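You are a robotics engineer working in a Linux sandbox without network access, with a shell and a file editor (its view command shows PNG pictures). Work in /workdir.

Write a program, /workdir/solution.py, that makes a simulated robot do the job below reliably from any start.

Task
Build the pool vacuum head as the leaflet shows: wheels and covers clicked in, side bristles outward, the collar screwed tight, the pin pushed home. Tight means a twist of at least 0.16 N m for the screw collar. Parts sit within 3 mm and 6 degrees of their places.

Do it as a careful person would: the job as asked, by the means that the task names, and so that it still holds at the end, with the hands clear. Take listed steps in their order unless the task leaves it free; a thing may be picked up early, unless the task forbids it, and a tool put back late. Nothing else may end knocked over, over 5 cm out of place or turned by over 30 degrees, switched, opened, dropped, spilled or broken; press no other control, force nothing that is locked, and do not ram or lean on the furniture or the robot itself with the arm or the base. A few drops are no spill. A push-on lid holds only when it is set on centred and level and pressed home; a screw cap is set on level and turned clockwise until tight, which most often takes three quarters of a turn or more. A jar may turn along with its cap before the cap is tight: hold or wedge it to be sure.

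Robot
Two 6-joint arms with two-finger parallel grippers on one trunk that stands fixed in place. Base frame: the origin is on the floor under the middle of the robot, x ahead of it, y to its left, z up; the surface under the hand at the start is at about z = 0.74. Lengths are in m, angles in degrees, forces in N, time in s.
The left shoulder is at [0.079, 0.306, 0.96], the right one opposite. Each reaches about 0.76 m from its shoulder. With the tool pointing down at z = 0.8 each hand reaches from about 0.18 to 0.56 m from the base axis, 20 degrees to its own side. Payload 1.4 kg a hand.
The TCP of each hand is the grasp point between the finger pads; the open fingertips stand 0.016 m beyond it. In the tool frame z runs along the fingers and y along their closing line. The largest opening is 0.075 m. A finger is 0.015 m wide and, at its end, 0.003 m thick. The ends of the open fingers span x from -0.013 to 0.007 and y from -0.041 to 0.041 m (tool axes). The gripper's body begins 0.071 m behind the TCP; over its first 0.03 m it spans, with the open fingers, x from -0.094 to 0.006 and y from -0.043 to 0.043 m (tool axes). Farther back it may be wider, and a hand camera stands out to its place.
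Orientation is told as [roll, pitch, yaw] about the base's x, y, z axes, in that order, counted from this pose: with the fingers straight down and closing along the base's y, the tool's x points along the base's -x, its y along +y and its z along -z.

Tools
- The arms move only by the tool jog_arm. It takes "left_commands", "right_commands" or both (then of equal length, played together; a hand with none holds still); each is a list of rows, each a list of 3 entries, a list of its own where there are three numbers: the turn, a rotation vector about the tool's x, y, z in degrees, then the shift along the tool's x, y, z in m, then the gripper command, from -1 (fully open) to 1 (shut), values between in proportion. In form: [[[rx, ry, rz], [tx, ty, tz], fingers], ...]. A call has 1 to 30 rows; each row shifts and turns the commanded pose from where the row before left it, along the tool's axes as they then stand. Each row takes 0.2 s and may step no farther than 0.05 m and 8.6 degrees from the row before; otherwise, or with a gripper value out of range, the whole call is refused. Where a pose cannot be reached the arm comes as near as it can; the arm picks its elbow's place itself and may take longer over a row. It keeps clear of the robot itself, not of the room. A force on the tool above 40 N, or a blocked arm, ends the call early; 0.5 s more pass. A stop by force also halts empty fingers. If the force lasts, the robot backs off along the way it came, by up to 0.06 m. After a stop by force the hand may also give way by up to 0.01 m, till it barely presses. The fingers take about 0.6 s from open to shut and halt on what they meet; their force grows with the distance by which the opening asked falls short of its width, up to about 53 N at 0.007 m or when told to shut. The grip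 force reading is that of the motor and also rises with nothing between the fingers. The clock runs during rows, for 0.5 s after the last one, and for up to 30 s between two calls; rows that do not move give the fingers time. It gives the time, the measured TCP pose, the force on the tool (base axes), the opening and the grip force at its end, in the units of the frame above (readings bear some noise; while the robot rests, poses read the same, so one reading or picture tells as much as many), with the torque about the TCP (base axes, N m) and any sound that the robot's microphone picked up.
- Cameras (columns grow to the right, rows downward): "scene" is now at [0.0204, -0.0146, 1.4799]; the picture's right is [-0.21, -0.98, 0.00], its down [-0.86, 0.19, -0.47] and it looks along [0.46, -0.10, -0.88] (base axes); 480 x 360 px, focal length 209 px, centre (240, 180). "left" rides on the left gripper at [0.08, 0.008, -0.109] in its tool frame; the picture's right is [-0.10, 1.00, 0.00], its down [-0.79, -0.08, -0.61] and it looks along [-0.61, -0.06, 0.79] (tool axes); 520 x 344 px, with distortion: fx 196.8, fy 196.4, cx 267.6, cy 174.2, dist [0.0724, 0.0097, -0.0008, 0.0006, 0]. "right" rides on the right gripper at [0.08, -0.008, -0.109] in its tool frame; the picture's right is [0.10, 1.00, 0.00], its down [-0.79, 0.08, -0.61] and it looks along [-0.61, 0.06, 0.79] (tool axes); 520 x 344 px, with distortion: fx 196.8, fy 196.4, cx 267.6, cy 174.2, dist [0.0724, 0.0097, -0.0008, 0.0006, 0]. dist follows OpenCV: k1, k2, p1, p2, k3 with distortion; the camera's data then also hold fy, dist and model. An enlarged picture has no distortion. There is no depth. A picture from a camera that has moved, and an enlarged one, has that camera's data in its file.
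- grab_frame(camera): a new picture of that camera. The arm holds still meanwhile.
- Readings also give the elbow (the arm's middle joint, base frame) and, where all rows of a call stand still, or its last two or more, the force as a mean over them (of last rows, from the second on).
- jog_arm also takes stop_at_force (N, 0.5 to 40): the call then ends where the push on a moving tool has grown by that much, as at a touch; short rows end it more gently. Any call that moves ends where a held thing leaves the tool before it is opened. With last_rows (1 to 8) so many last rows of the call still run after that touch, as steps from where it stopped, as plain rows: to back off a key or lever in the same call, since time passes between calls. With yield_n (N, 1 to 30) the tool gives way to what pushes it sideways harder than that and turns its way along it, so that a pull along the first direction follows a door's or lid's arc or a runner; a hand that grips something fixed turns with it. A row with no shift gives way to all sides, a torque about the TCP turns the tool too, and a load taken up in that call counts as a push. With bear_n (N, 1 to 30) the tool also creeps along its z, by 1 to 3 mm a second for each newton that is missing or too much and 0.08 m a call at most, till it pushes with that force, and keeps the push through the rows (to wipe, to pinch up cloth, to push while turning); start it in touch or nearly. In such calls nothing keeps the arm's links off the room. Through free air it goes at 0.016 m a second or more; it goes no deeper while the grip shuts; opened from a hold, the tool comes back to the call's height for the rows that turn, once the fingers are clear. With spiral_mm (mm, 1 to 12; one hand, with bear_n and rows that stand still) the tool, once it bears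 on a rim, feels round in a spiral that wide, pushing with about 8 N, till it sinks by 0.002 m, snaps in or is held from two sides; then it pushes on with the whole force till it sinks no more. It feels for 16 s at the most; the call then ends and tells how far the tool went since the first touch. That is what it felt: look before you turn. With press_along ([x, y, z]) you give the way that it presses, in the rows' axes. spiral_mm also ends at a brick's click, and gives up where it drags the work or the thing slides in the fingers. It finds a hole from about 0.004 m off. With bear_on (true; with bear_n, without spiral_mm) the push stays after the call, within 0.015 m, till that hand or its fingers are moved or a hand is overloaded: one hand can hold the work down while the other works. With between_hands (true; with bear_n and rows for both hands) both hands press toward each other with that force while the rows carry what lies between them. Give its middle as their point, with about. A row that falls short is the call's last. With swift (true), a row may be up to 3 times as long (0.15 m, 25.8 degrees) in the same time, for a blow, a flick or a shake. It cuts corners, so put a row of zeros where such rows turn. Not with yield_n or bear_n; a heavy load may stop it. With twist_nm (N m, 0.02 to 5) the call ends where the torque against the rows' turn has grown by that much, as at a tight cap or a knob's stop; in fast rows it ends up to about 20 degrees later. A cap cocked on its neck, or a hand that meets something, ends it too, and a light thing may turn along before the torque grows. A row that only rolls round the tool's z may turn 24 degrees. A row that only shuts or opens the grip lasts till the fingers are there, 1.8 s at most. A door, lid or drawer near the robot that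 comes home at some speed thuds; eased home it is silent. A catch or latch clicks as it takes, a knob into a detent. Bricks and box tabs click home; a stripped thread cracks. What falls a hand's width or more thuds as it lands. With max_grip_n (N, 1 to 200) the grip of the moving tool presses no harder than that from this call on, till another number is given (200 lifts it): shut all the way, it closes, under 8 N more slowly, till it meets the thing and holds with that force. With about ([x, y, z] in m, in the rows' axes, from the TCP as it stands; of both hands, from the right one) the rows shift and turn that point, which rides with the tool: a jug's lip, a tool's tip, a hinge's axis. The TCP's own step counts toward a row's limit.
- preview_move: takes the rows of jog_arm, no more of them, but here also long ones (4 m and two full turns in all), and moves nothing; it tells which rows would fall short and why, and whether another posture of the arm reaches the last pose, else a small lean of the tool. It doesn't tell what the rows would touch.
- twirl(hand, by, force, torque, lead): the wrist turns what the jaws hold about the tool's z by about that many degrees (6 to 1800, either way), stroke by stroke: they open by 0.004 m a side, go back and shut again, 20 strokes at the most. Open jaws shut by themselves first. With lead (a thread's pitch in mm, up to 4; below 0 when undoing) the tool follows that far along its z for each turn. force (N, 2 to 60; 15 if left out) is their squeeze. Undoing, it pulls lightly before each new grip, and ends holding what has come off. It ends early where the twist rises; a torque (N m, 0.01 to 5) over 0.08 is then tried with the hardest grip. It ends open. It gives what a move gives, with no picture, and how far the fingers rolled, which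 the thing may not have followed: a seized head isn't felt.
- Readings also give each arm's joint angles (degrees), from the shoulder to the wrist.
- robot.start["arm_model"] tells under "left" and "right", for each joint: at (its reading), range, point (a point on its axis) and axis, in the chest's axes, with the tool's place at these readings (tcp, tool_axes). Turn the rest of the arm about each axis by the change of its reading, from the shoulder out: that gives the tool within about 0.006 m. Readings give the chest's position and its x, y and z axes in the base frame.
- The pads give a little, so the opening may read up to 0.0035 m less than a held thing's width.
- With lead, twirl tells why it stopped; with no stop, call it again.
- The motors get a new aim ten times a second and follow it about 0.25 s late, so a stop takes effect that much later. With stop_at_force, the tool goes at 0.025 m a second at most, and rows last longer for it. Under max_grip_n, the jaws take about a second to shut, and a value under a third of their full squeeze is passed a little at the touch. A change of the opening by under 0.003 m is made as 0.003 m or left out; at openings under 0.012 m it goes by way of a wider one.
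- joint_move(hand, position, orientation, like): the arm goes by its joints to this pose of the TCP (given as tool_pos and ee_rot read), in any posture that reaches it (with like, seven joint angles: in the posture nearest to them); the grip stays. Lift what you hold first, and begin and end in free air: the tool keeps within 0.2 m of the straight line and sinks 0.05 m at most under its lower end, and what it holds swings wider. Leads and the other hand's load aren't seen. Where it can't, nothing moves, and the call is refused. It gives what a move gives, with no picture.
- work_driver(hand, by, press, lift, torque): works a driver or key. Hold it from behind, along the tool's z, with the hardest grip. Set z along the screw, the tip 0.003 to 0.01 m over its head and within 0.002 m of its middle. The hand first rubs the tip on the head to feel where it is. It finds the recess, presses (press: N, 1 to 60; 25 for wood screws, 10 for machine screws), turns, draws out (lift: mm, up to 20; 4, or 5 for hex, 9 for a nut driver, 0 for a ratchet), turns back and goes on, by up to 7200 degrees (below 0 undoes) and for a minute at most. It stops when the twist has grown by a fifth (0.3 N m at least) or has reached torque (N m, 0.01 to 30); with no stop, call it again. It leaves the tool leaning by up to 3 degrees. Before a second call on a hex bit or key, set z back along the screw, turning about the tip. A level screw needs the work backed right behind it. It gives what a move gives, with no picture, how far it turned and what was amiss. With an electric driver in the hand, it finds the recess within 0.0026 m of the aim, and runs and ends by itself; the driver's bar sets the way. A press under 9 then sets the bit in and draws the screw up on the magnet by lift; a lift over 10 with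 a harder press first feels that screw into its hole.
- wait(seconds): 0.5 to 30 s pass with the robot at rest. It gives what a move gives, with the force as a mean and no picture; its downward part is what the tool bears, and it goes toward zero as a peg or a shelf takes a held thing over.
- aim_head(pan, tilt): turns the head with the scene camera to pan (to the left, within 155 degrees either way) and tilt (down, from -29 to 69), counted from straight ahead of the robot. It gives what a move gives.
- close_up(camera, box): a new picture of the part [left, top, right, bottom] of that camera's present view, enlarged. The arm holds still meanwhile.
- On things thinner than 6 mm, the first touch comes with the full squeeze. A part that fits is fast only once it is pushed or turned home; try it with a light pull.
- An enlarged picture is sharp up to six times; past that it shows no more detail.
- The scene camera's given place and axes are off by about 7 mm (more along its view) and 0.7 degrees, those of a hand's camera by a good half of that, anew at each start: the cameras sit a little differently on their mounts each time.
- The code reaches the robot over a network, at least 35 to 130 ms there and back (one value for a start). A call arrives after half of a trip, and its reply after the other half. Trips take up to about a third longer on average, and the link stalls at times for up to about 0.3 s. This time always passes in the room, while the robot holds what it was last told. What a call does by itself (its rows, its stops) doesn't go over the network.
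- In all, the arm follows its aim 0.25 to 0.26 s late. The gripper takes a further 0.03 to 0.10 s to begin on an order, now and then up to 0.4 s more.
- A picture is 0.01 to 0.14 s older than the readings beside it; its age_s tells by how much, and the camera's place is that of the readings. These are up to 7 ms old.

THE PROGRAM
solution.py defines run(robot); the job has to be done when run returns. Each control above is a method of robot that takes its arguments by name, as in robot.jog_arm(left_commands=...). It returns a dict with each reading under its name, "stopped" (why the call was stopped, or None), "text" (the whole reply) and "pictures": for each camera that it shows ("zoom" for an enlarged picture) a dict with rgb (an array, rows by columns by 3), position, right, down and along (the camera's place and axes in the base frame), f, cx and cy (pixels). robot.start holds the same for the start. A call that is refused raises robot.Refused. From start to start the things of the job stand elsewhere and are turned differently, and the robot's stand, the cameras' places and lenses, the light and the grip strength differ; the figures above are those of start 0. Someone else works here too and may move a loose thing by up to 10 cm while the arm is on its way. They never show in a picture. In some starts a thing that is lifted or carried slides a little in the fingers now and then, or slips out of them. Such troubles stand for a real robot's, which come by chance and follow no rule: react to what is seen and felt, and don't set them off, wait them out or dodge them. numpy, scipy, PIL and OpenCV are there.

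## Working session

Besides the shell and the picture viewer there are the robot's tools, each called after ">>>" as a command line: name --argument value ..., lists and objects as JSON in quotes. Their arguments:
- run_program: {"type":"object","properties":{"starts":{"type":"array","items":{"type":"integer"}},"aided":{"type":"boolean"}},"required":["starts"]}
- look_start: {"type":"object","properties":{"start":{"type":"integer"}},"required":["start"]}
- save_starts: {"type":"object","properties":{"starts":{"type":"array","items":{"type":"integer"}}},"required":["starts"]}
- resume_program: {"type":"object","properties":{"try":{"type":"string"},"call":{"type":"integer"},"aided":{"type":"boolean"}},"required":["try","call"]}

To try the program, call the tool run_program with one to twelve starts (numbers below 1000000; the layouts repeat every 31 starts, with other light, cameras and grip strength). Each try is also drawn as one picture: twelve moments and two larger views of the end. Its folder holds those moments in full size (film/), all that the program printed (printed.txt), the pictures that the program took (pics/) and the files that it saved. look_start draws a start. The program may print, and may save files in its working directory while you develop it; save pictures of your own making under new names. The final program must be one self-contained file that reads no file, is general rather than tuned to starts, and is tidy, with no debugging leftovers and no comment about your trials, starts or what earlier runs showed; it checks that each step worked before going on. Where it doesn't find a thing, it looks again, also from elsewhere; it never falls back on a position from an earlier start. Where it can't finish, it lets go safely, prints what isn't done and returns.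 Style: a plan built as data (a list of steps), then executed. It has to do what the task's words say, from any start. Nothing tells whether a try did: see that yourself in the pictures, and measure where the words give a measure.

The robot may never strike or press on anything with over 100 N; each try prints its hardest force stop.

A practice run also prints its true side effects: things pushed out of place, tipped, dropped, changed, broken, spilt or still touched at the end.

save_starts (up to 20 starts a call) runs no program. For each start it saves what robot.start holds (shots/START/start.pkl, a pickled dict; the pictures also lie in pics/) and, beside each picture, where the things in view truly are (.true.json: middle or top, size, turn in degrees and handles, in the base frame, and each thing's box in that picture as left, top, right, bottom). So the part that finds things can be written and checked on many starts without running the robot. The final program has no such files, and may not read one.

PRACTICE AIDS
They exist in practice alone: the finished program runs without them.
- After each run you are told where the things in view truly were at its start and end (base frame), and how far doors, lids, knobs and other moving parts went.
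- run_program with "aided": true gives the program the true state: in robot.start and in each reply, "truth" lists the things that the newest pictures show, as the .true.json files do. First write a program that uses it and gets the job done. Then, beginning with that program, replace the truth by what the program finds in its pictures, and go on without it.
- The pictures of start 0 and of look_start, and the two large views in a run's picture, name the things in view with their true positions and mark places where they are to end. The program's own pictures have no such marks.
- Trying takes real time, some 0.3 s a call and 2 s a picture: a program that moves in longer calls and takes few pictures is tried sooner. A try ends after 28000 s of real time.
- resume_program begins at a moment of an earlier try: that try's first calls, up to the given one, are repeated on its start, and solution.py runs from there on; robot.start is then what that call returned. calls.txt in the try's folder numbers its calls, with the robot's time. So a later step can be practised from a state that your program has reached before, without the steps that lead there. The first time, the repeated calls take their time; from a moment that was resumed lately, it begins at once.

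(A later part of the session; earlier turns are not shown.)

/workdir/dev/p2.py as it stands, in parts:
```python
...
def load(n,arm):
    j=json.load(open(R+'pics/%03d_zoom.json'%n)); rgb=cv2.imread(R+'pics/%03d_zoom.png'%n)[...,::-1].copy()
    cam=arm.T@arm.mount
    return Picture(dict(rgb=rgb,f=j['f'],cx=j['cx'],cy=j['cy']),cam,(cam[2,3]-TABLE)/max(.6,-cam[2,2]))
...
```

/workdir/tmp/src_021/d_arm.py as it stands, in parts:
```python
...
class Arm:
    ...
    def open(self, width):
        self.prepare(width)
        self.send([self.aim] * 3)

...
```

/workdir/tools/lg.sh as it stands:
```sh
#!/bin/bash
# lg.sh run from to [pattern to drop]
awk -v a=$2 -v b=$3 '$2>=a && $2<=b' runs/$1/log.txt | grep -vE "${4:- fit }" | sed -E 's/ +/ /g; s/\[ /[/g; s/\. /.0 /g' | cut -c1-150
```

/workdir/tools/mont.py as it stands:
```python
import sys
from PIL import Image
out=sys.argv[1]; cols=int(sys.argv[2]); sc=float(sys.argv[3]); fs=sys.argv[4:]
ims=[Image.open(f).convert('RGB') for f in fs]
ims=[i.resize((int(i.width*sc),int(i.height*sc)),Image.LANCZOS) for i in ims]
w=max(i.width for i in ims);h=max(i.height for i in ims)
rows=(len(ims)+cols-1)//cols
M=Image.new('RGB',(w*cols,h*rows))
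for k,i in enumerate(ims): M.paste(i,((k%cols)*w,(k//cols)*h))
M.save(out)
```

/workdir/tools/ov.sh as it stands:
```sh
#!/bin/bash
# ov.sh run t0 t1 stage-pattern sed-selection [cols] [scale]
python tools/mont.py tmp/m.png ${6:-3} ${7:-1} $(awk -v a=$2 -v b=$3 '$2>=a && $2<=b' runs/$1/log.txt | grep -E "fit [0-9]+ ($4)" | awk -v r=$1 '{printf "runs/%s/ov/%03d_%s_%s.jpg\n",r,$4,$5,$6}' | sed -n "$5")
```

```bash
cd /workdir; cat > dev/r1.py <<'E'
import pickle,sys,numpy as np
np.set_printoptions(precision=1,suppress=True,linewidth=200)
D=pickle.load(open(f'../runs/{sys.argv[1]}/data.pkl','rb')); a,b=map(float,sys.argv[2:4]); d=180/np.pi
E=[(m['t'],'move q0',m['q0']*d,'goal-q0',(m['goal']-m['q0'])*d,'miss',(m['q']-m['goal'])*d) for m in D['moves']]+[(k['t'],'kick',k['turns']*d,'got',k['got']*d) for k in D['kicks'] or []]
for e in sorted(E,key=lambda e:e[0]):
    if a<=e[0]<=b: print('%.0f'%e[0],*e[1:])
E
cd dev; python r1.py 021_start111 1640 1845 | sed -E 's/ +/ /g; s/\[ /[/g' | awk '$1>1790 || /move/' | cut -c1-170; sed -n '1066,1085p' ../runs/021_start111/calls.txt | cut -c1-200
```

```text
1645 move q0 [44.6 52.4 66.4 60.3 97.3 71.2] goal-q0 [1.9 -0.2 0.3 -6.8 -14. -97.6] miss [0.4 0. -0.6 0.1 0. 0.3]
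1649 move q0 [47. 52.8 65.9 53.7 83.3 -26.1] goal-q0 [0. 0. 0. 0. 1.2 0. ] miss [0. 0. -0.1 -0. -0.1 0. ]
1655 move q0 [47.1 53.6 63.9 54.3 84.3 -26. ] goal-q0 [0. 0. 0. 1.7 0. 0. ] miss [0. 0.1 -0.6 0. 0. -0.1]
1658 move q0 [47.1 54.5 62.5 56.1 84.4 -26.1] goal-q0 [0. 0. 0. 1.2 0. 0. ] miss [-0. -0. -1.1 0.2 -0. -0. ]
1675 move q0 [47.3 54.4 61.5 50.9 84.6 -19.1] goal-q0 [-0.8 -2.3 5.4 2.4 -1.3 -7.2] miss [-0.1 0.3 0.2 -0.8 -0.1 -0.4]
1682 move q0 [46.6 52. 66.9 52.6 83.2 -26.6] goal-q0 [0. 0. 0. 1.2 0. 0. ] miss [0. 0. 0. -0.4 0. 0. ]
1698 move q0 [46.6 51.9 66.9 53.7 83.7 -26.6] goal-q0 [-2.3 0.1 0.8 5.6 13.3 97.2] miss [0. -0.3 -0.2 0.4 0.2 -0.2]
1708 move q0 [44.3 51.7 67.5 59.7 97.3 70.4] goal-q0 [2.1 -0.1 0.2 -6.6 -14. -97. ] miss [0.2 -0. -0.4 0.3 0.1 0. ]
1738 move q0 [46.6 52.1 66.6 54.1 83.9 -26.6] goal-q0 [-2.5 -0.1 0.9 5.3 13.1 97.3] miss [-0. -0.1 -0.4 0.7 -0.2 -0. ]
1748 move q0 [44.1 52. 67.1 60.2 96.7 70.7] goal-q0 [2.1 -0.3 0.5 -7. -13.4 -97.2] miss [0.2 0.1 -0.3 0. -0.1 -0. ]
1766 move q0 [46.8 52.3 66.3 54.4 84.3 -26.3] goal-q0 [-2.7 -0.3 1.5 4.7 12.7 97. ] miss [0.3 -0.1 -0.6 1. 0.4 0.2]
1775 move q0 [44.5 51.9 66.4 60.2 97.4 70.7] goal-q0 [1.7 -0.3 1.4 -7.3 -14.1 -97.3] miss [0.4 0. -0.8 0.4 -0.1 0.1]
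1779 move q0 [46.7 52.4 66.1 53.3 83.2 -26.4] goal-q0 [0. 0. 0. 0. 1.1 0. ] miss [-0. -0. 0. -0.1 -0.1 -0. ]
1798 move q0 [46.8 52.8 65.5 54.8 84.2 -26.4] goal-q0 [-2.7 -0.6 1.8 4.8 12.8 97. ] miss [0.2 -0. -0.5 0.3 0.5 -1.3]
1807 move q0 [44.3 52.2 66.8 59.9 97.5 69.3] goal-q0 [1.9 -0.3 0.5 -6.5 -14.3 -95.9] miss [0.5 0.2 -0.5 0.1 0.1 0.3]
1810 move q0 [46.7 52. 66.8 53.5 83.3 -26.3] goal-q0 [0. 0. 0. 0. 1.3 0. ] miss [0.2 0.1 -0.9 0.1 0. 0.1]
1811 kick [0. 0.5 0. 0. 0. 0. ] got [0.1 0.3 -1.3 0.1 -0. 0. ]
1812 kick [0. 0.9 0. 0. 0. 0. ] got [0.1 0.4 -1. 0.3 0.1 0. ]
1814 kick [0. 0.9 0. 0. 0. 0. ] got [0.1 0.3 -0.6 0.2 0. -0.1]
1815 kick [0. 0.9 0. 0. 0. 0. ] got [0. 0.4 -0.9 0.6 -0. -0. ]
1817 kick [0. 0.9 0. 0. 0. 0. ] got [0. 0.4 -0.9 0.7 0.1 0. ]
1818 kick [0. 1. 0. 0. 0. 0.] got [0. 0.9 -1.8 0.7 0. 0. ]
1819 kick [0. 1. 0. 0. 0. 0.] got [0. 1.1 -2.1 0.3 0.1 -0. ]
1821 kick [0. 1. 0. 0. 0. 0.] got [0.1 1.4 -1.1 0.2 0. -0. ]
1822 kick [0. 0.2 0. 0. 0. 0. ] got [0.1 0.5 -1.7 0.3 0. 0. ]
1824 kick [0. 0.6 0. 0. 0. 0. ] got [0.1 0.9 -1.3 0.2 0. 0. ]
1825 kick [0. 0.3 0. 0. 0. 0. ] got [0.2 0.8 -1.7 0.1 0. 0.1]
1842 move q0 [47.8 59.7 51.1 57.2 85. -26.2] goal-q0 [-3.8 -7.6 16.4 2.1 11.9 96.8] miss [-0.9 0. -1.8 -2.6 2.9 0.6]
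1066 1800.5 s jog_arm
1067 1807.1 s jog_arm
1068 1807.2 s close_up
1069 1807.3 s close_up
1070 1809.7 s jog_arm
1071 1811.1 s jog_arm
1072 1812.5 s jog_arm
1073 1813.9 s jog_arm
1074 1815.3 s jog_arm
1075 1816.7 s jog_arm
1076 1818.1 s jog_arm
1077 1819.4 s jog_arm
1078 1820.8 s jog_arm
1079 1822.3 s jog_arm
1080 1823.7 s jog_arm
1081 1825.1 s jog_arm
1082 1829.1 s jog_arm
1083 1838.1 s jog_arm
1084 1842.2 s jog_arm
1085 1843.2 s jog_arm
```

```bash
cd /workdir; awk '/STEP 14/,/STEP 15/' runs/021_start112/log.txt | sed -E 's/ +/ /g; s/\[ /[/g; s/\. /.0 /g' | grep -vE "trim|standing| held 0" | cut -c1-150 | head -50; t=($(grep -E "STEP 1[45]" runs/021_start112/log.txt | awk '{print $2}')); tools/ov.sh 021_start112 ${t[0]} ${t[1]} "held|inspect|seated" '1,5p;$p' 3 1
```

```text
 944 1532 STEP 14 fit the brush no.0 2 real 3275 cpu 142
 950 1545 fit 285 inspect brush [1.62, 0.45] [624.6 -362.1 753.4]
 954 1556 fit 286 inspect fork [1.56, 0.56] [544.2 -330.4 801.0 ]
 954 1556 take fork right 2.4 at [544.2 -330.4 801.0 ] w 0.028 q [-3.5 55.9 52.9 62.1 94.2 19.0 ]
 956 1559 fit 287 inspect fork [1.43, 0.55] [544.4 -330.5 800.8]
 958 1562 fit 288 inspect fork [1.25, 0.5] [544.1 -330.3 800.8]
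 962 1568 grip 26.9 28.0 48.5
 964 1571 fit 289 held fork 0.44 [542.9 -331.5 823.5]
 966 1576 fit 290 held fork 0.43 [348.4 -599.9 819.7]
 976 1597 fit 291 inspect brush [1.88, 0.52] [625.4 -361.4 752.6]
 976 1597 take brush right 3.6 at [625.4 -361.4 752.6] w 0.057 q [-3.8 62.9 60.2 29.1 101.6 19.7]
 978 1600 fit 292 inspect brush [1.86, 0.5] [624.9 -361.2 752.7]
 980 1602 fit 293 inspect brush [1.95, 0.54] [624.8 -361.1 753.1]
 982 1605 grip 56.599999999999994 57.0 48.7
 984 1607 fit 294 held brush 0.53 [628.1 -361.4 783.4]
 984 1607 place True [441.9 -275.0 782.3] q [11.6 41.2 96.4 50.1 122.3 106.1]
 988 1614 fit 296 held brush 0.59 [443.0 -275.4 827.9]
 991 1616 fit 298 held brush 0.6 [445.3 -273.3 796.3]
 998 1625 fit 300 held brush 0.6 [444.6 -276.4 794.3]
1003 1632 fit 302 held brush 0.59 [441.3 -276.2 779.5]
1003 1632 GATE 20 aim [0.0 0.] passed
1005 1635 fit 304 held brush 0.61 [443.1 -276.8 769.2]
1006 1637 press 10 [-1.4 -0.9 13.8]
1007 1639 press 18 [-3.3 -1.0 21.6]
1012 1644 fit 306 seated brush 0.61 [441.7 -277.3 768.9]
1012 1644 SEATED brush 0.61 0.63 [0.3 -0.1 1.0 1.3 0.4 -0.7] [0.4 -0.5 0.7] 
1012 1644 STATE 14
1012 1644 STEP 15 fit the ring real 3485 cpu 153
```

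View /workdir/tmp/m.png

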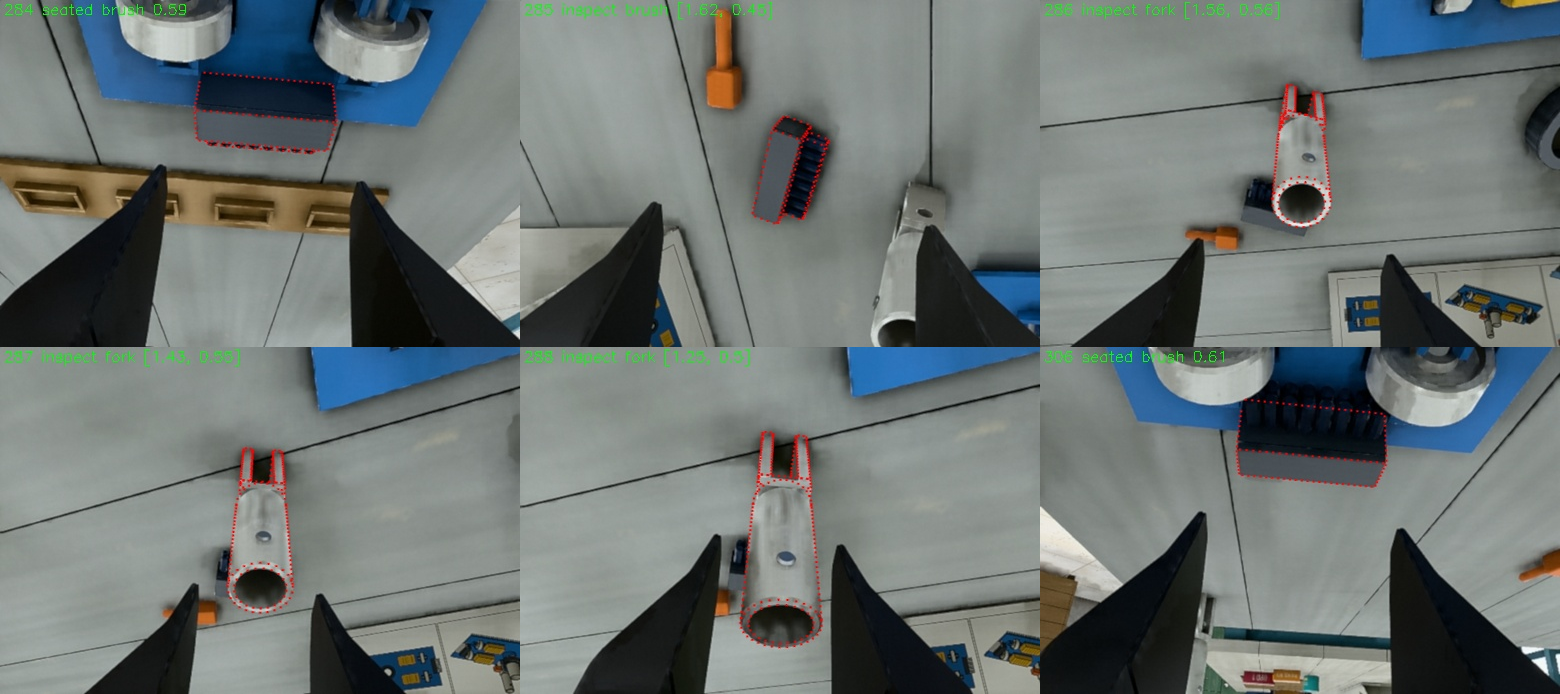

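```bash
cd /workdir; o=runs/021_start112/ov; python tools/mont.py tmp/m.png 3 1 $o/291* $o/293* $o/294*; tools/lg.sh 021_start97 1440 1665 "trim|standing| held 0" | head -60
```

```text
 882 1442 fit 282 inspect brush [2.37, 0.63] [680.8 -347.7 753.5]
 884 1445 fit 283 inspect brush [2.1, 0.63] [678.2 -347.3 755.0 ]
 897 1467 grip 0.0 57.0 39.0
 898 1468 TROUBLE Trouble('the fingers did not shut on the brush as they should') 
 904 1476 fit 284 inspect brush [2.36, 0.64] [686.5 -349.7 754.0 ]
 904 1476 take brush right 7.5 at [686.5 -349.7 754.0 ] w 0.057 q [-4.8 62.5 64.1 10.1 92.7 4.1]
 906 1482 fit 285 inspect brush [0.87, 0.22] [690.8 -348.5 754.9]
 906 1482 TROUBLE Lost('the brush is not where it was') 
 924 1516 fit 286 inspect brush [1.9, 0.5] [493.1 -381.9 753.0 ]
 924 1516 take brush right 4.0 at [493.1 -381.9 753.0 ] w 0.057 q [-14.5 54.9 72.5 49.5 88.2 18.5]
 926 1519 fit 287 inspect brush [1.92, 0.53] [493.0 -381.9 752.9]
 928 1521 fit 288 inspect brush [1.89, 0.5] [493.1 -382.4 753.0 ]
 930 1525 grip 56.800000000000004 57.0 45.4
 932 1527 fit 289 held brush 0.51 [492.3 -382.5 776.9]
 932 1527 place False [314.6 -84.0 766.9] q [36.6 33.6 112.8 30.5 87.1 36.8]
 935 1535 fit 290 held brush 0.51 [311.2 -85.0 769.4]
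 946 1560 fit 291 inspect brush [1.76, 0.47] [310.3 -86.6 751.8]
 946 1560 take brush left 0.0 at [310.3 -86.6 751.8] w 0.057 q [54.1 58.9 64.4 54.7 89.5 52.8]
 948 1563 fit 292 inspect brush [1.83, 0.49] [310.5 -86.2 751.9]
 950 1566 fit 293 inspect brush [1.71, 0.45] [310.6 -86.1 752.0 ]
 951 1568 grip 56.800000000000004 57.0 44.9
 953 1570 fit 294 held brush 0.43 [310.7 -87.3 779.5]
 953 1570 place True [447.4 139.7 782.9] q [29.4 45.1 87.4 44.6 91.2 -61.9]
 957 1578 fit 296 held brush 0.48 [445.7 141.8 828.8]
 960 1581 fit 298 held brush 0.45 [448.3 139.2 796.0 ]
 967 1590 fit 300 held brush 0.45 [448.1 142.0 792.7]
 969 1593 fit 302 held brush 0.43 [446.4 142.3 786.4]
 969 1593 INSIST
 972 1596 fit 304 held brush 0.44 [446.2 141.4 785.6]
 972 1596 GATE 20 aim [0.0 0.] BLOCKED farther 0.3
 977 1601 fit 306 held brush 0.4 [448.5 141.3 791.5]
 984 1611 fit 308 held brush 0.41 [448.1 141.0 789.5]
 984 1611 INSIST
 987 1614 fit 310 held brush 0.4 [448.5 140.7 790.2]
 987 1614 GATE 20 aim [0.4 0.0 ] BLOCKED farther -1.3
 994 1623 fit 312 held brush 0.41 [448.5 141.2 793.8]
 999 1629 fit 314 held brush 0.43 [445.9 142.1 784.2]
 999 1629 GATE 20 aim [-0.6 0.2] passed
1001 1632 fit 316 held brush 0.42 [447.0 140.3 782.1]
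1002 1634 press 10 [-2.1 -0.5 17.6]
1003 1636 press 18 [-3.9 3.4 22.2]
1008 1640 fit 318 seated brush 0.51 [446.4 141.5 769.4]
1008 1640 SEATED brush 0.51 0.52 [0.4 0.1 1.6 0.8 0.4 -0.1] [0.4 0.2 1.9] 
1008 1640 STATE 13
1008 1640 STEP 14 fit the brush no.0 2 real 3452 cpu 182
1014 1655 fit 319 inspect brush [0.79, 0.31] [246.5 -424.4 753.2]
1014 1655 TROUBLE Lost('the brush is not where it was') 
1027 1664 TROUBLE Trouble('the deck is not in sight') 
```

View /workdir/tmp/m.png

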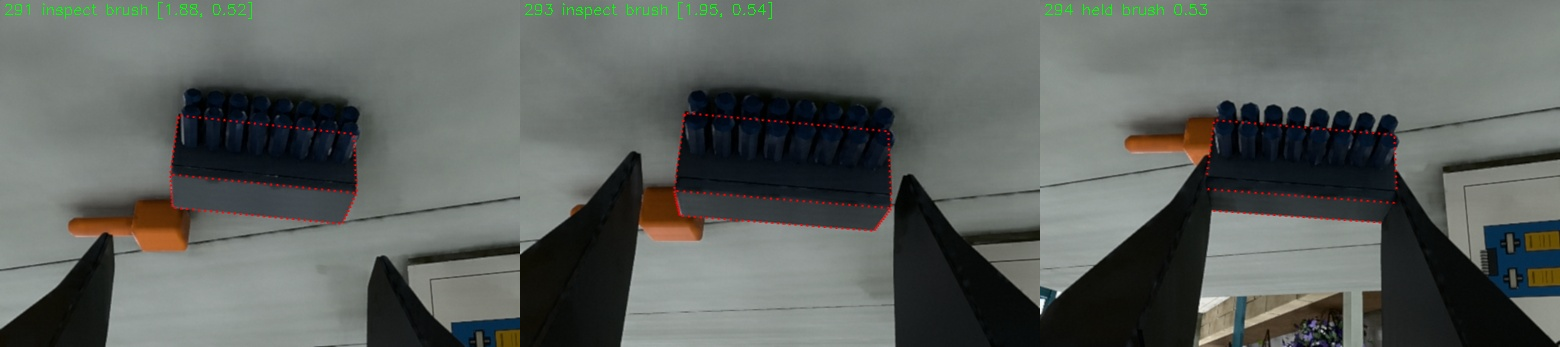

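```bash
cd /workdir; o=runs/021_start97/ov; python tools/mont.py tmp/m.png 3 1 $o/281* $o/282* $o/283* $o/284* $o/285* $o/319*; tools/lg.sh 021_start97 1400 1467 "standing| held 0"; cd dev; python r1.py 021_start97 1440 1468 | sed -E 's/ +/ /g; s/\[ /[/g' | cut -c1-150
```

```text
 862 1409 trim 8 [0.0 -1.6 0.0 -0.1 -0.0 -0.2]
 863 1409 fit 276 held cover 0.73 [484.9 -104.0 784.5]
 865 1412 trim 2 [0.0 -2.3 0.0 -0.1 -0.1 -0.1]
 867 1414 fit 278 held cover 0.75 [482.8 -105.7 773.4]
 867 1414 GATE 11.9 aim [0.0 -0.2] passed
 869 1416 fit 280 held cover 0.74 [483.6 -104.2 770.3]
 870 1419 press 10 [-1.6 0.0 13.9]
 871 1419 HEARD snap
 871 1420 press 20 [-3.4 0.2 23.5]
 874 1426 STATE 12
 874 1426 STEP 13 fit the brush no.0 1 real 3057 cpu 156
 880 1439 fit 281 inspect brush [2.44, 0.7] [677.9 -347.6 752.2]
 880 1439 take brush right 4.1 at [677.9 -347.6 752.2] w 0.057 q [-4.9 72.2 40.6 34.6 91.8 4.6]
 882 1442 fit 282 inspect brush [2.37, 0.63] [680.8 -347.7 753.5]
 884 1445 fit 283 inspect brush [2.1, 0.63] [678.2 -347.3 755.0 ]
 896 1463 trim 11 [0.0 -10.7 0.0 11.9 -1.7 -0.5]
 897 1467 grip 0.0 57.0 39.0
1442 move q0 [-5.2 67. 42.3 38.2 91.3 4.1] goal-q0 [0. 3.7 -4.1 0. 0.5 0.6] miss [-0. -0.3 -0.5 -0.6 0.1 0.2]
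1445 move q0 [-5.2 70.4 37.6 37.6 91.9 4.9] goal-q0 [0. 1.9 2.5 -3.3 0. 0. ] miss [-0.1 -0.2 0.9 -0.3 -0. -0.1]
1446 kick [0. -0.5 0. 0. -0. -0. ] got [-0. -0.4 0.1 -0. -0. 0. ]
1448 kick [0. -0.1 0. 0. -0. -0. ] got [0. -0.3 0. -0.2 0. -0. ]
1450 move q0 [-5.3 71.5 41.1 33.7 91.9 4.8] goal-q0 [0. 0. 0. 0. -1.2 0. ] miss [0. -0.2 0.2 -0.1 0.4 0. ]
1451 kick [0. 0.2 0. 0. -0. -0. ] got [-0. 0.1 -0.6 0.1 0.1 0. ]
1452 kick [0. 0.3 0. 0. -0. -0. ] got [-0. 0. -0.4 -0.1 0. -0. ]
1454 kick [0. 0.4 0. 0. -0. -0. ] got [0. -0.4 -0.4 -0.4 -0.1 -0. ]
1456 kick [0. 0.9 0. 0. -0. -0. ] got [0.1 1.7 -0.3 0.3 0. 0.1]
1457 kick [0. -0.6 0. 0. -0. -0. ] got [-0.1 -1.2 0.9 -0.3 -0.1 -0. ]
1458 kick [0. 0.2 0. 0. -0. -0. ] got [-0. -0.1 -0.2 0.1 0. -0. ]
1460 kick [0. 0.3 0. 0. -0. -0. ] got [-0. -0.1 -0.8 -0.1 -0.1 -0. ]
1462 kick [0. 0.7 0. 0. -0. -0. ] got [0.1 2. -0.5 0.1 0.1 -0. ]
1463 kick [0. -1. 0. 0. -0. -0.] got [0. -2.3 0.4 -0.4 0. 0. ]
```

View /workdir/tmp/m.png

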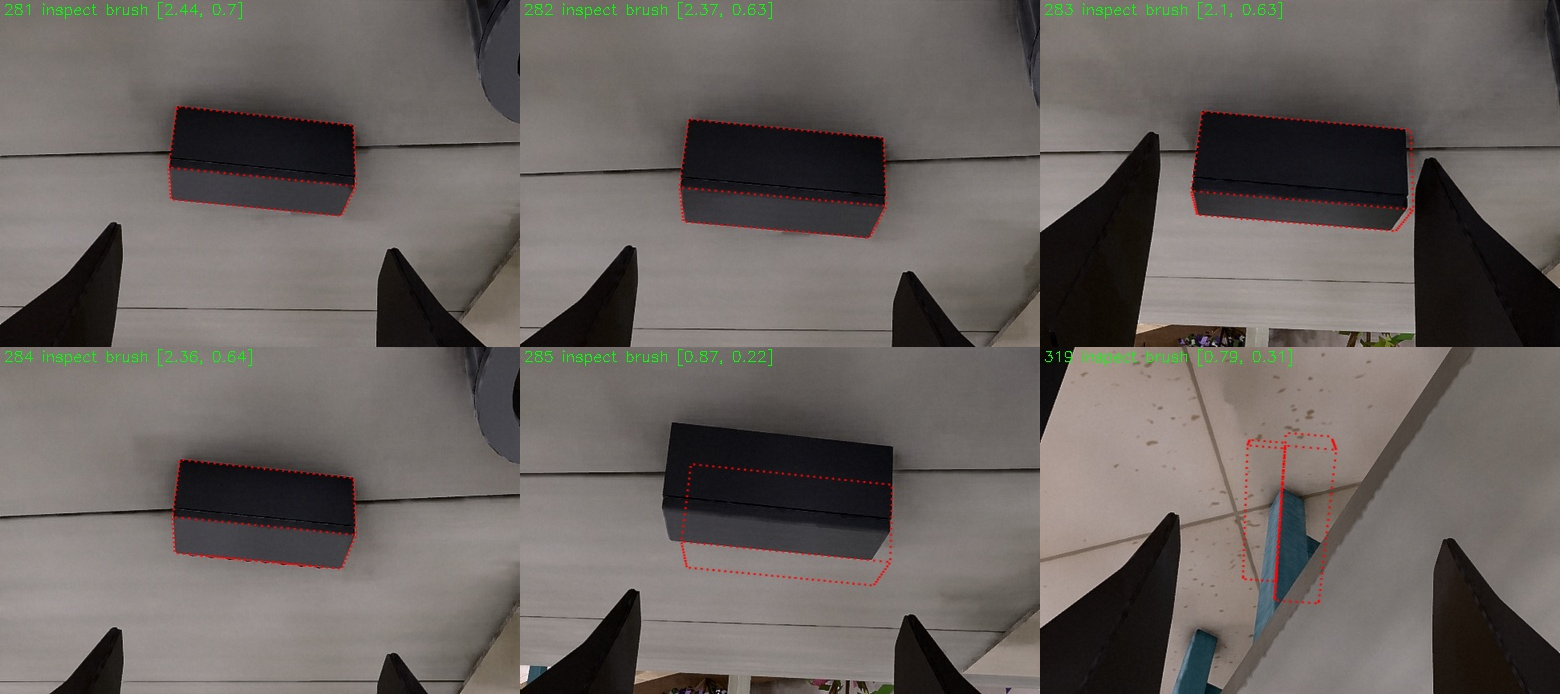

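```bash
cd /workdir/dev; python r1.py 021_start97 1468 1484 | sed -E 's/ +/ /g; s/\[ /[/g' | cut -c1-150; sed -n '897,908p' ../runs/021_start97/calls.txt; cd ..; tools/lg.sh 021_start101 1368 2340 "trim|standing| held | seated|GATE|INSIST|press" | cut -c1-140 | head -90
```

```text
1472 move q0 [-5.3 71.2 39.3 33. 91.2 4.8] goal-q0 [0. 0. -10.5 13.6 0. 0. ] miss [-0. -0.5 1.6 -1.1 -0.1 -0. ]
1476 move q0 [-5.3 70. 28.6 45.3 91.1 4.8] goal-q0 [0.2 2. 1.5 0.5 -0.1 -0.6] miss [-0.2 -0.4 -1.4 0.4 0.2 0.2]
1482 move q0 [-5.3 71.7 28.7 46.2 91.2 4.4] goal-q0 [0.6 -11.6 34.4 -32.6 1.5 -0.3] miss [-0. 0.3 -1.2 0.1 0.1 -0.1]
897 1466.8 s jog_arm
898 1468.4 s jog_arm
899 1469.6 s jog_arm
900 1472.4 s jog_arm
901 1473.9 s joint_move
902 1476.0 s jog_arm
903 1476.1 s close_up
904 1476.4 s close_up
905 1481.8 s jog_arm
906 1481.9 s close_up
907 1483.2 s jog_arm
908 1485.8 s jog_arm
 879 1368 deck 0.36 [-0.1 -1.2 0.1 -0.1 -0.4 -0.1]
 879 1368 SEATED brush 0.53 0.53 [0.2 0.2 1.7 -1.2 1.3 -0.4] [0.2 0.4 2.2] 
 879 1368 STATE 13
 879 1368 STEP 14 fit the brush no.0 2 real 3013 cpu 145
 885 1384 fit 276 inspect brush [1.84, 0.49] [523.8 -448.2 751.7]
 885 1384 take brush right 0.2 at [523.8 -448.2 751.7] w 0.057 q [-16.3 61.4 60.3 51.0 89.0 -14.6]
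 887 1386 fit 277 inspect brush [1.86, 0.49] [523.7 -447.8 751.9]
 889 1389 fit 278 inspect brush [1.82, 0.46] [523.3 -447.9 752.5]
 890 1391 grip 56.9 57.0 45.3
 892 1393 place True [416.2 -167.8 782.1] q [24.2 37.6 101.2 40.6 84.4 -66.3]
 900 1410 suspects [(2.43, [245.0, -172.0, 766.0]), (2.05, [519.0, -365.0, 768.0]), (1.36, [369.0, -181.0, 765.0]), (1.81, [687.0, -643.0, 7
 912 1445 fit 280 fallen brush 0.49 [236.6 -152.3 767.7]
 912 1445 fit 281 fallen brush 0.49 [236.6 -152.3 767.7]
 912 1445 fit 282 fallen brush 0.49 [236.6 -152.3 767.7]
 926 1494 fit 283 fallen brush 1.77 [527.2 -371.2 748.1]
 926 1494 fit 284 fallen brush 1.77 [527.2 -371.2 748.1]
 926 1494 fit 285 fallen brush 1.77 [527.2 -371.2 748.1]
 930 1529 fit 286 inspect brush [1.26, 0.39] [525.1 -370.1 747.3]
 930 1529 take brush right 43.0 at [525.1 -370.1 747.3] w 0.057 q [-13.6 40.9 123.9 -31.7 70.5 -17.7]
 932 1532 fit 287 inspect brush [1.15, 0.35] [524.9 -372.2 747.5]
 934 1534 fit 288 inspect brush [1.31, 0.42] [525.9 -369.8 746.9]
 947 1553 grip 56.5 57.0 44.7
 949 1555 place False [396.0 -412.3 759.6] q [4.2 43.7 116.7 24.8 127.4 -85.9]
 963 1584 fit 291 inspect brush [1.34, 0.36] [399.0 -411.6 750.1]
 963 1584 take brush right 26.6 at [399.0 -411.6 750.1] w 0.0167 q [-22.7 27.2 151.3 -42.6 75.5 -17.6]
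 965 1587 fit 292 inspect brush [1.31, 0.37] [396.1 -412.3 752.1]
 967 1589 fit 293 inspect brush [0.81, 0.16] [390.6 -410.9 751.4]
 967 1589 TROUBLE Lost('the brush is not where it was') 
 983 1620 sweep [0.6 -0.2 0.8] ['brush']
 987 1632 sweep [0.6 -0.2 0.7] ['brush']
 990 1636 sweep [0.6 -0.4 0.7] ['brush']
 993 1641 sweep [0.3 -0.5 0.7] []
 998 1651 fit 294 inspect brush [1.64, 0.43] [394.0 -420.3 754.2]
 998 1651 take brush right 0.0 at [394.0 -420.3 754.2] w 0.057 q [-24.7 37.3 106.7 38.2 92.2 64.7]
1000 1654 fit 295 inspect brush [1.7, 0.44] [394.2 -420.7 753.5]
1002 1656 fit 296 inspect brush [1.67, 0.44] [394.7 -420.9 753.8]
1004 1660 grip 56.5 57.0 44.7
1012 1676 suspects [(1.67, [401.0, -421.0, 763.0]), (2.15, [663.0, -255.0, 756.0]), (1.79, [241.0, -313.0, 773.0])]
1024 1708 fit 297 fallen brush 0.5 [666.6 -230.7 742.4]
1024 1708 fit 298 fallen brush 0.5 [666.6 -230.7 742.4]
1024 1708 fit 299 fallen brush 0.5 [666.6 -230.7 742.4]
1037 1746 fit 300 fallen brush 0.46 [232.5 -326.1 774.1]
1037 1746 fit 301 fallen brush 0.46 [232.5 -326.1 774.1]
1037 1746 fit 302 fallen brush 0.46 [232.5 -326.1 774.1]
1052 1794 sweep [0.6 -0.2 0.8] ['brush']
1056 1806 sweep [0.6 -0.2 0.7] ['brush']
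1059 1810 sweep [0.6 -0.4 0.7] ['brush']
1062 1815 sweep [0.3 -0.5 0.7] ['brush']
1065 1820 sweep [0.3 -0.3 0.7] ['brush']
1069 1830 sweep [0.6 -0.0 0.7] []
1074 1844 fit 303 inspect brush [0.93, 0.26] [524.6 -68.0 750.3]
1074 1844 TROUBLE Lost('the brush is not where it was') 
1091 1877 sweep [0.6 -0.2 0.8] ['brush']
1095 1888 sweep [0.6 -0.2 0.7] ['brush']
1098 1893 sweep [0.6 -0.4 0.7] ['brush']
1101 1898 sweep [0.3 -0.5 0.7] []
1106 1908 fit 304 inspect brush [1.25, 0.28] [403.1 -413.3 755.9]
1106 1908 take brush right 0.0 at [403.1 -413.3 755.9] w 0.057 q [-23.5 37.4 105.9 39.0 92.0 71.8]
1108 1910 fit 305 inspect brush [1.42, 0.36] [403.3 -412.8 754.9]
1110 1912 fit 306 inspect brush [1.31, 0.36] [403.9 -412.6 754.9]
1114 1919 grip 56.5 57.0 45.2
1116 1921 place True [415.6 -168.7 787.0 ] q [26.5 38.8 98.5 44.0 90.3 -64.0 ]
1144 1958 deck 0.37 [-1.7 1.7 -0.5 -0.2 0.4 0.2]
1144 1958 SEATED brush 0.25 0.32 [0.2 0.0 6.0 0.7 0.6 0.2] [0.8 -0.2 8.5] 
1144 1958 best hold -0.5 1 right [25.6 36.5 97.9 45.6 86.0 -64.6] [25.6 36.5 97.9 45.6 86.0 -64.6]
1154 1970 tamp 15 [-1.1 -1.5 20.2] [-1.8 -0.7 3.7]
1155 1972 tamp 24 [-0.9 -1.9 27.2] [-4.5 -1.8 1.1]
1159 1976 SEATED brush 0.29 0.36 [0.1 0.3 5.0 -6.0 -0.6 -0.0 ] [1.0 2.3 2.1] 
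1159 1976 TROUBLE Trouble('the brush is not in its seat') 
1165 1985 fit 326 inspect brush [1.38, 0.36] [416.8 -157.1 780.8]
1165 1985 take brush right 0.1 at [416.8 -157.1 780.8] w 0.057 q [31.2 45.1 87.1 55.4 97.3 -59.3]
1167 1988 fit 327 inspect brush [1.41, 0.34] [416.1 -158.2 781.4]
1169 1991 fit 328 inspect brush [1.36, 0.4] [415.9 -157.4 781.2]
1173 1997 grip 56.7 57.0 45.2
1175 1999 place True [416.4 -164.7 782.5] q [27.4 40.8 96.5 45.2 91.2 -63.1]
1355 2202 TROUBLE Trouble('the brush does not go in') 
1356 2205 place False [421.0 -241.7 766.8] q [6.4 37.5 106.2 36.0 96.2 65.0 ]
1367 2223 fit 419 inspect brush [1.28, 0.28] [414.5 -230.9 743.0 ]
1367 2223 take brush right 0.5 at [414.5 -230.9 743.0 ] w 0.057 q [1.2 45.7 98.0 44.3 81.1 59.7]
1369 2226 fit 420 inspect brush [1.17, 0.22] [413.9 -231.0 745.3]
1369 2226 TROUBLE Lost('the brush is not where it was') 
1385 2258 sweep [0.6 -0.2 0.8] ['brush']
1389 2269 sweep [0.6 -0.2 0.7] ['brush']
1392 2274 sweep [0.6 -0.4 0.7] ['brush']
1395 2279 sweep [0.3 -0.5 0.7] ['brush']
1398 2284 sweep [0.3 -0.3 0.7] ['brush']
1402 2295 sweep [0.6 -0.0 0.7] ['brush']
1407 2310 sweep [0.6 0.2 0.7] ['brush']
1410 2315 sweep [0.6 0.4 0.7] ['brush']
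1413 2319 sweep [0.3 0.5 0.7] ['brush']
```

```bash
cd /workdir; f() { tools/lg.sh $1 $2 $3 "trim|standing| held 0|fit [0-9]+ held|GATE|INSIST|press|STOPPED|KEYS" | uniq -f 4 | cut -c1-170; echo; }; f 021_start97 1005 1130; f 021_start98 1445 1750;  f 021_start109 965 1090
```

```text
 605 1005 fit 190 inspect weight [1.93, 0.5] [397.1 465.1 749.2]
 605 1005 take weight left 0.0 at [397.1 465.1 749.2] w 0.0296 q [-31.0 40.3 101.4 36.1 91.6 56.2]
 607 1007 fit 191 inspect weight [1.88, 0.47] [397.0 466.0 748.8]
 609 1010 fit 192 inspect weight [1.95, 0.55] [396.7 465.5 749.6]
 610 1012 grip 29.6 29.6 46.3
 612 1014 place True [411.9 48.5 780.8] q [40.7 48.2 81.2 46.0 88.3 -50.4]
 614 1018 TROUBLE Halted('stopped in row 8 (left hand): the held thing left the tool; the commanded pose is now the measured one') 
 619 1027 suspects [(1.99, [428.0, 403.0, 749.0]), (1.03, [264.0, 250.0, 770.0])]
 632 1052 fit 194 fallen weight 1.31 [425.8 401.6 751.4]
 636 1072 fit 197 inspect weight [1.89, 0.49] [427.2 400.5 749.4]
 636 1072 take weight left 0.0 at [427.2 400.5 749.4] w 0.0296 q [-19.0 42.4 97.4 37.4 90.9 39.7]
 638 1074 fit 198 inspect weight [1.88, 0.51] [427.3 400.5 749.9]
 640 1077 fit 199 inspect weight [1.88, 0.6] [427.1 400.4 749.7]
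 641 1079 grip 29.6 29.6 45.0
 643 1082 place True [411.7 47.5 782.1] q [41.6 49.6 78.6 48.6 90.6 -49.3]
 674 1122 fit 216 seated weight 0.69 [409.9 48.7 763.5]
 674 1122 SEATED weight 0.69 0.71 [-0.4 0.3 -0.8 -0.5 -0.3 0.0 ] [-0.4 0.9 0.3] 
 674 1122 STATE 08
 674 1122 STEP 9 fit the cover no.0 1 real 2410 cpu 137

 899 1445 fit 295 inspect ring [2.16, 0.55] [593.9 240.5 757.7]
 901 1450 grip 42.0 43.0 11.8
 903 1452 place True [414.8 82.6 810.9] q [30.4 41.8 85.6 54.6 71.1 -91.6]
 905 1457 TROUBLE Halted('stopped in row 10 (left hand): the held thing left the tool; the commanded pose is now the measured one') 
 911 1469 suspects [(2.38, [520.0, 217.0, 744.0])]
 924 1492 fit 297 fallen ring 2.13 [519.5 216.9 741.9]
 930 1508 fit 300 inspect ring [2.4, 0.59] [519.5 218.0 742.7]
 930 1508 take ring left 1.9 at [519.5 218.0 742.7] w 0.043000000000000003 q [8.5 68.4 49.4 64.4 90.4 31.7]
 932 1512 fit 301 inspect ring [2.45, 0.63] [519.3 216.5 742.9]
 934 1514 fit 302 inspect ring [2.36, 0.58] [519.7 216.9 741.9]
 938 1521 grip 42.0 43.0 12.5
 940 1523 place True [414.6 81.2 808.5] q [27.4 45.0 81.7 55.4 90.6 70.3]
 959 1547 fit 313 seated ring 0.61 [414.8 79.9 793.2]
 959 1547 SEATED ring 0.61 0.60 [0.2 -0.3 1.3 0.2 -1.6 -0.0 ] [0.3 -0.3 1.0 ] 
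 959 1547 STATE 15
 959 1547 STEP 16 fit the swivel real 3328 cpu 152
 963 1552 fit 314 inspect swivel [1.58, 0.53] [539.1 136.6 769.9]
 963 1552 take swivel left 0.4 at [539.1 136.6 769.9] w 0.0384 q [11.7 60.7 58.8 60.7 80.3 100.0 ]
 965 1554 fit 315 inspect swivel [1.47, 0.51] [539.4 137.3 770.3]
 967 1557 fit 316 inspect swivel [1.26, 0.47] [539.2 137.5 770.5]
 968 1559 grip 37.0 38.4 28.8
 970 1562 place True [413.0 78.6 848.5] q [42.3 38.3 85.6 58.1 100.0 -94.5]
 992 1596 fit 325 seated swivel 0.6 [413.7 80.6 824.2]
 992 1596 SEATED swivel 0.60 0.60 [-0.0 0.1 0.5 0.5 -0.1 0.0 ] [-0.0 0.1 0.5] 
 992 1596 STATE 16
 992 1596 STEP 17 fit the collar real 3428 cpu 156
 999 1615 fit 326 inspect collar [2.31, 0.61] [577.9 -13.6 751.8]
1003 1619 fit 327 inspect collar [2.23, 0.62] [578.6 -14.4 752.4]
1003 1619 take collar right 4.3 at [578.6 -14.4 752.4] w 0.055 q [28.5 63.7 58.0 26.9 88.7 -1.9]
1005 1622 fit 328 inspect collar [2.28, 0.6] [577.6 -13.3 752.0 ]
1007 1625 fit 329 inspect collar [2.14, 0.63] [577.5 -14.5 752.7]
1010 1632 grip 54.800000000000004 55.0 25.2
1012 1634 TROUBLE Halted('stopped in row 7 (right hand): the held thing left the tool; the commanded pose is now the measured one') 
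1017 1644 suspects [(2.03, [586.0, -17.0, 771.0]), (2.16, [247.0, -16.0, 769.0]), (1.49, [466.0, -111.0, 767.0]), (2.26, [245.0, -55.0, 767.0]), (2.48
1032 1683 fit 330 fallen collar 0.53 [609.7 409.0 783.7]
1050 1729 fit 333 fallen collar 0.78 [217.6 -66.5 753.7]

 601 965 fit 215 inspect brush [2.01, 0.56] [348.8 -133.7 752.1]
 603 967 fit 216 inspect brush [1.89, 0.53] [349.0 -133.8 752.1]
 605 970 grip 56.800000000000004 57.0 54.0
 607 972 place True [376.8 279.6 780.8] q [7.9 26.6 120.0 36.0 109.3 100.2]
 609 976 TROUBLE Halted('stopped in row 8 (left hand): the held thing left the tool; the commanded pose is now the measured one') 
 614 986 suspects [(1.82, [337.0, -75.0, 759.0]), (2.19, [190.0, -85.0, 771.0]), (1.15, [386.0, 134.0, 787.0]), (1.57, [183.0, -49.0, 770.0]), (1.05, 
 630 1044 fit 218 fallen brush 1.03 [178.8 -72.5 747.1]
 643 1081 fit 221 fallen brush 1.07 [343.5 -75.3 757.0 ]
```

```bash
cd /workdir; o=runs/021_start101/ov; python tools/mont.py tmp/m.png 4 0.75 $o/280* $o/283* $o/284* $o/285* $o/286* $o/288* $o/289* $o/291* $o/293* $o/294* $o/296* $o/297* $o/303* $o/304* $o/306* $o/307*
```

```text
(no output)
```

View /workdir/tmp/m.png

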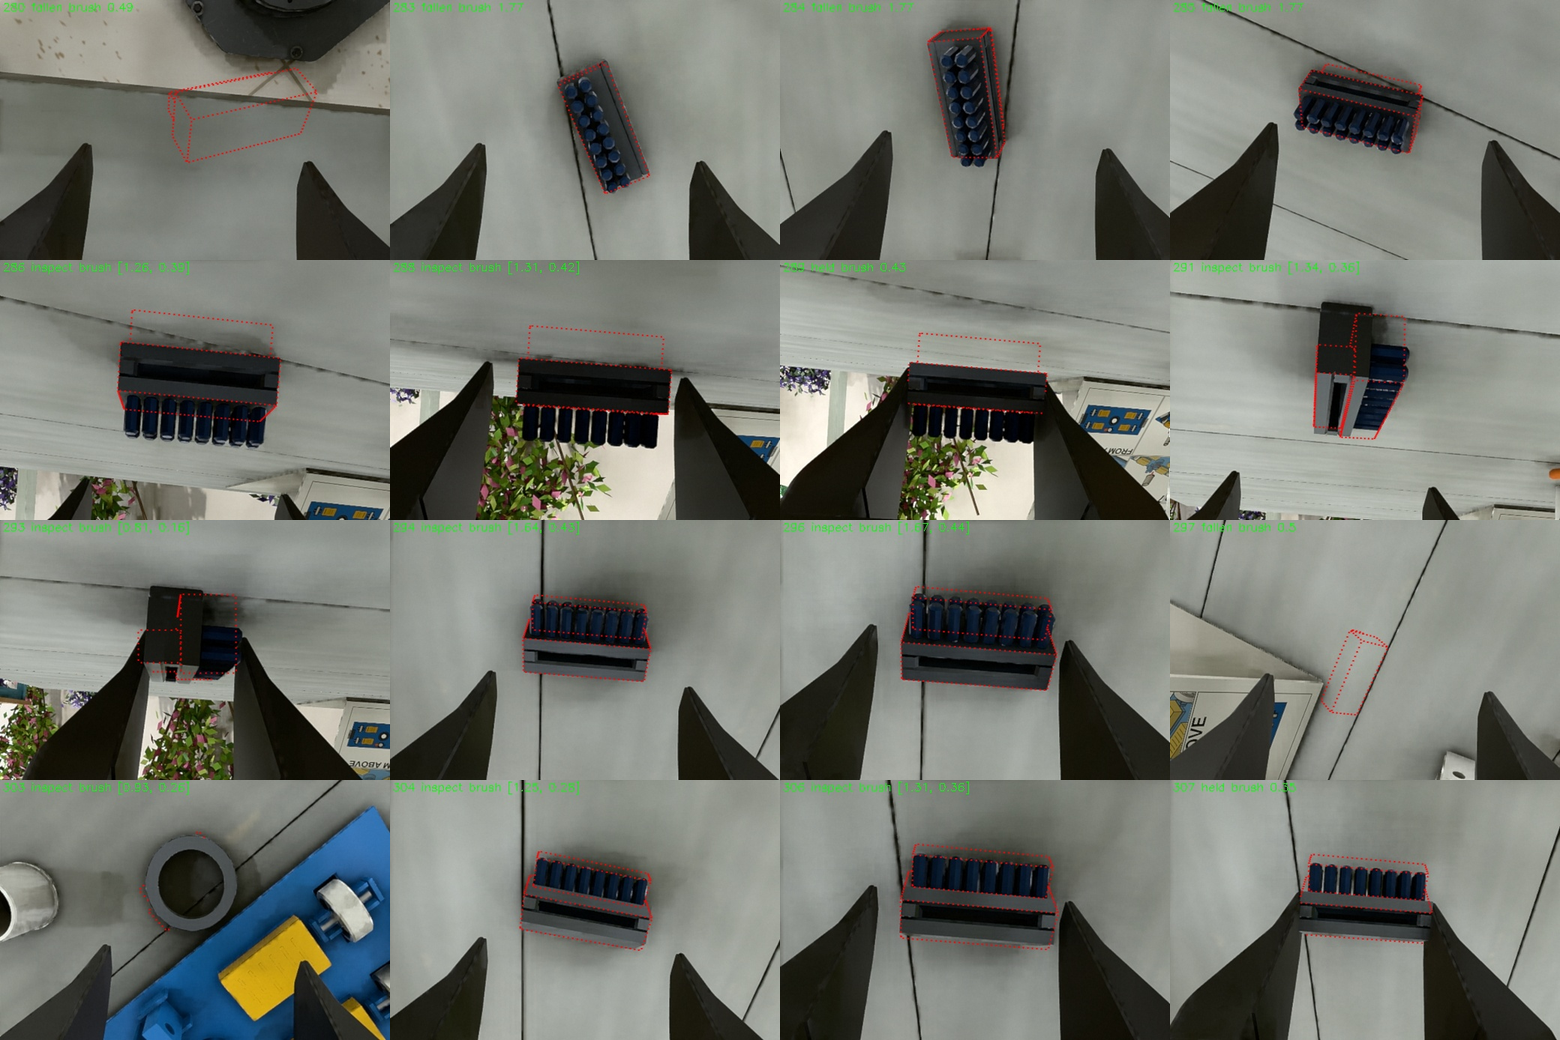

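```bash
cd /workdir; f() { echo "== $1"; tools/lg.sh $1 $2 $3 "${4:-trim|standing| held 0|fit [0-9]+ held|INSIST|press|STOPPED|KEYS}" | uniq -f 4 | cut -c1-150; }; f 021_start98 935 1000 "standing| held 0|fit [0-9]+ held|INSIST|press|KEYS"; f 021_start101 700 800; f 021_start103 1372 1492;  f 021_start93 385 440; f 021_start104 315 350; f 021_start111 2224 2290
```

```text
== 021_start98
 592 937 deck 0.40 [-0.1 -2.0 -0.4 0.1 -0.2 -0.2]
 604 956 trim 11 [0.0 3.6 0.0 0.2 0.7 0.0 ]
 606 958 trim 1 [0.0 1.3 0.0 -0.0 0.2 -0.1]
 608 960 deck 0.37 [1.3 3.9 1.7 0.2 0.3 0.0 ]
 609 963 STOPPED stopped in row 5 (right hand): the arm was blocked; the commanded pose is now the measured one | time: 963.0 left_tool_pos: [-0.0053,
 611 966 TROUBLE Halted('stopped in row 5 (right hand): the arm was blocked; the commanded pose is now the measured one') 
 612 969 place False [276.1 142.3 758.9] q [64.3 56.0 71.1 39.4 82.8 -26.2]
 625 1000 fit 203 inspect cover [2.55, 0.72] [276.7 143.8 745.9]
 625 1000 take cover left 0.8 at [276.7 143.8 745.9] w 0.0368 q [43.5 28.2 125.2 28.5 90.0 -47.8]
== 021_start101
 446 705 GATE 5 aim [0.0 0.] passed
 452 712 fit 141 seated weight 0.66 [454.2 -76.8 764.5]
 452 712 SEATED weight 0.66 0.68 [-0.2 0.2 -0.5 -0.6 -0.4 0.0 ] [-0.2 1.5 0.5] 
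 452 712 STATE 06
 452 712 STEP 7 fit the weight no.0 3 real 1685 cpu 87
 458 723 fit 142 inspect weight [1.63, 0.37] [543.9 497.1 748.6]
 458 723 take weight left 0.9 at [543.9 497.1 748.6] w 0.0296 q [-23.1 61.9 61.2 43.6 80.6 -28.5]
 460 725 fit 143 inspect weight [1.74, 0.45] [542.2 497.9 750.4]
 462 728 fit 144 inspect weight [1.82, 0.5] [542.0 497.7 750.3]
 467 735 grip 29.5 29.6 45.3
 469 737 place True [384.3 78.6 782.5] q [31.9 35.8 104.6 32.7 74.1 -55.2]
 481 753 GATE 5 aim [0.0 0.] passed
 487 760 fit 153 seated weight 0.6 [383.1 78.1 763.5]
 487 760 SEATED weight 0.60 0.68 [-0.5 0.3 -0.6 -0.6 -0.2 -0.3] [-0.5 2.1 1.1] 
 487 760 STATE 07
 487 760 STEP 8 fit the weight no.0 4 real 1783 cpu 91
 492 771 fit 154 inspect weight [1.4, 0.41] [725.4 321.8 749.3]
 492 771 TROUBLE Trouble('the weight is out of reach') 
 498 780 fit 155 inspect weight [1.83, 0.49] [727.0 322.4 748.7]
 498 780 pull left [727.0 322.4 748.7] [747.6 339.1 765.2] [-62.4 -31.7 -0.0 ] [-7.7 78.2 53.6 -4.3 86.6 89.1]
== 021_start103
 848 1372 STATE 11
 848 1372 STEP 12 fit the cover no.0 4 real 2923 cpu 131
 852 1380 fit 283 inspect cover [2.57, 0.76] [760.6 -510.4 747.3]
 852 1380 pull right [760.6 -510.4 747.3] [771.9 -513.8 762.9] [-67.0 20.1 -0.0 ] [-21.2 85.6 36.1 -2.2 87.3 86.7]
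 875 1435 fit 284 inspect cover [2.59, 0.77] [752.4 -511.3 747.5]
 875 1435 pull right [752.4 -511.3 747.5] [771.8 -517.2 763.1] [-67.0 20.4 -0.0 ] [-13.1 85.9 35.6 -2.3 94.2 -88.6]
 899 1491 fit 285 inspect cover [2.06, 0.59] [703.4 -493.9 747.0 ]
 899 1491 TROUBLE Trouble('the cover is out of reach') 
== 021_start93
 179 398 fit 46 inspect wheel [0.2, 0.11] [475.7 323.3 759.7]
 179 398 TROUBLE Lost('the wheel is not where it was') 
 197 437 fit 47 inspect wheel [1.52, 0.48] [206.5 45.3 760.7]
 197 437 take wheel left 7.0 at [206.5 45.3 760.7] w 0.0141 q [35.0 42.3 113.3 41.0 59.8 52.8]
 199 440 fit 48 inspect wheel [1.64, 0.59] [206.7 45.4 760.2]
== 021_start104
 156 323 fit 41 inspect wheel [0.3, 0.08] [435.4 465.5 756.2]
 156 323 TROUBLE Lost('the wheel is not where it was') 
== 021_start111
1323 2224 fit 378 seated fork 0.47 [402.5 35.0 817.0 ]
1323 2224 SEATED fork 0.47 0.49 [-0.6 0.8 -0.1 -0.7 0.3 -0.2] [-0.3 1.2 -0.6] 
1323 2224 STATE 19
1323 2224 STEP 20 fit the pin real 5412 cpu 183
1328 2234 fit 379 inspect pin [0.78, 0.2] [263.2 -233.2 748.2]
1328 2234 TROUBLE Lost('the pin is not where it was') 
1347 2262 fit 380 inspect pin [2.14, 0.51] [242.6 -277.4 747.6]
1347 2262 take pin right 10.1 at [242.6 -277.4 747.6] w 0.0156 q [23.2 21.4 142.6 25.5 95.1 -43.8]
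1349 2265 fit 381 inspect pin [2.03, 0.47] [243.2 -276.9 747.1]
1351 2268 fit 382 inspect pin [2.0, 0.49] [242.6 -277.8 748.6]
1353 2271 grip 15.0 15.6 50.2
1355 2273 place False [299.7 -213.3 758.2] q [31.6 27.2 130.8 27.3 93.9 -59.7]
1365 2288 fit 385 inspect pin [2.06, 0.56] [298.2 -216.1 746.4]
1365 2288 take pin right 4.2 at [298.2 -216.1 746.4] w 0.0156 q [5.2 18.9 144.7 13.8 56.4 -84.8]
1367 2290 fit 386 inspect pin [1.97, 0.55] [298.1 -217.2 746.4]
```

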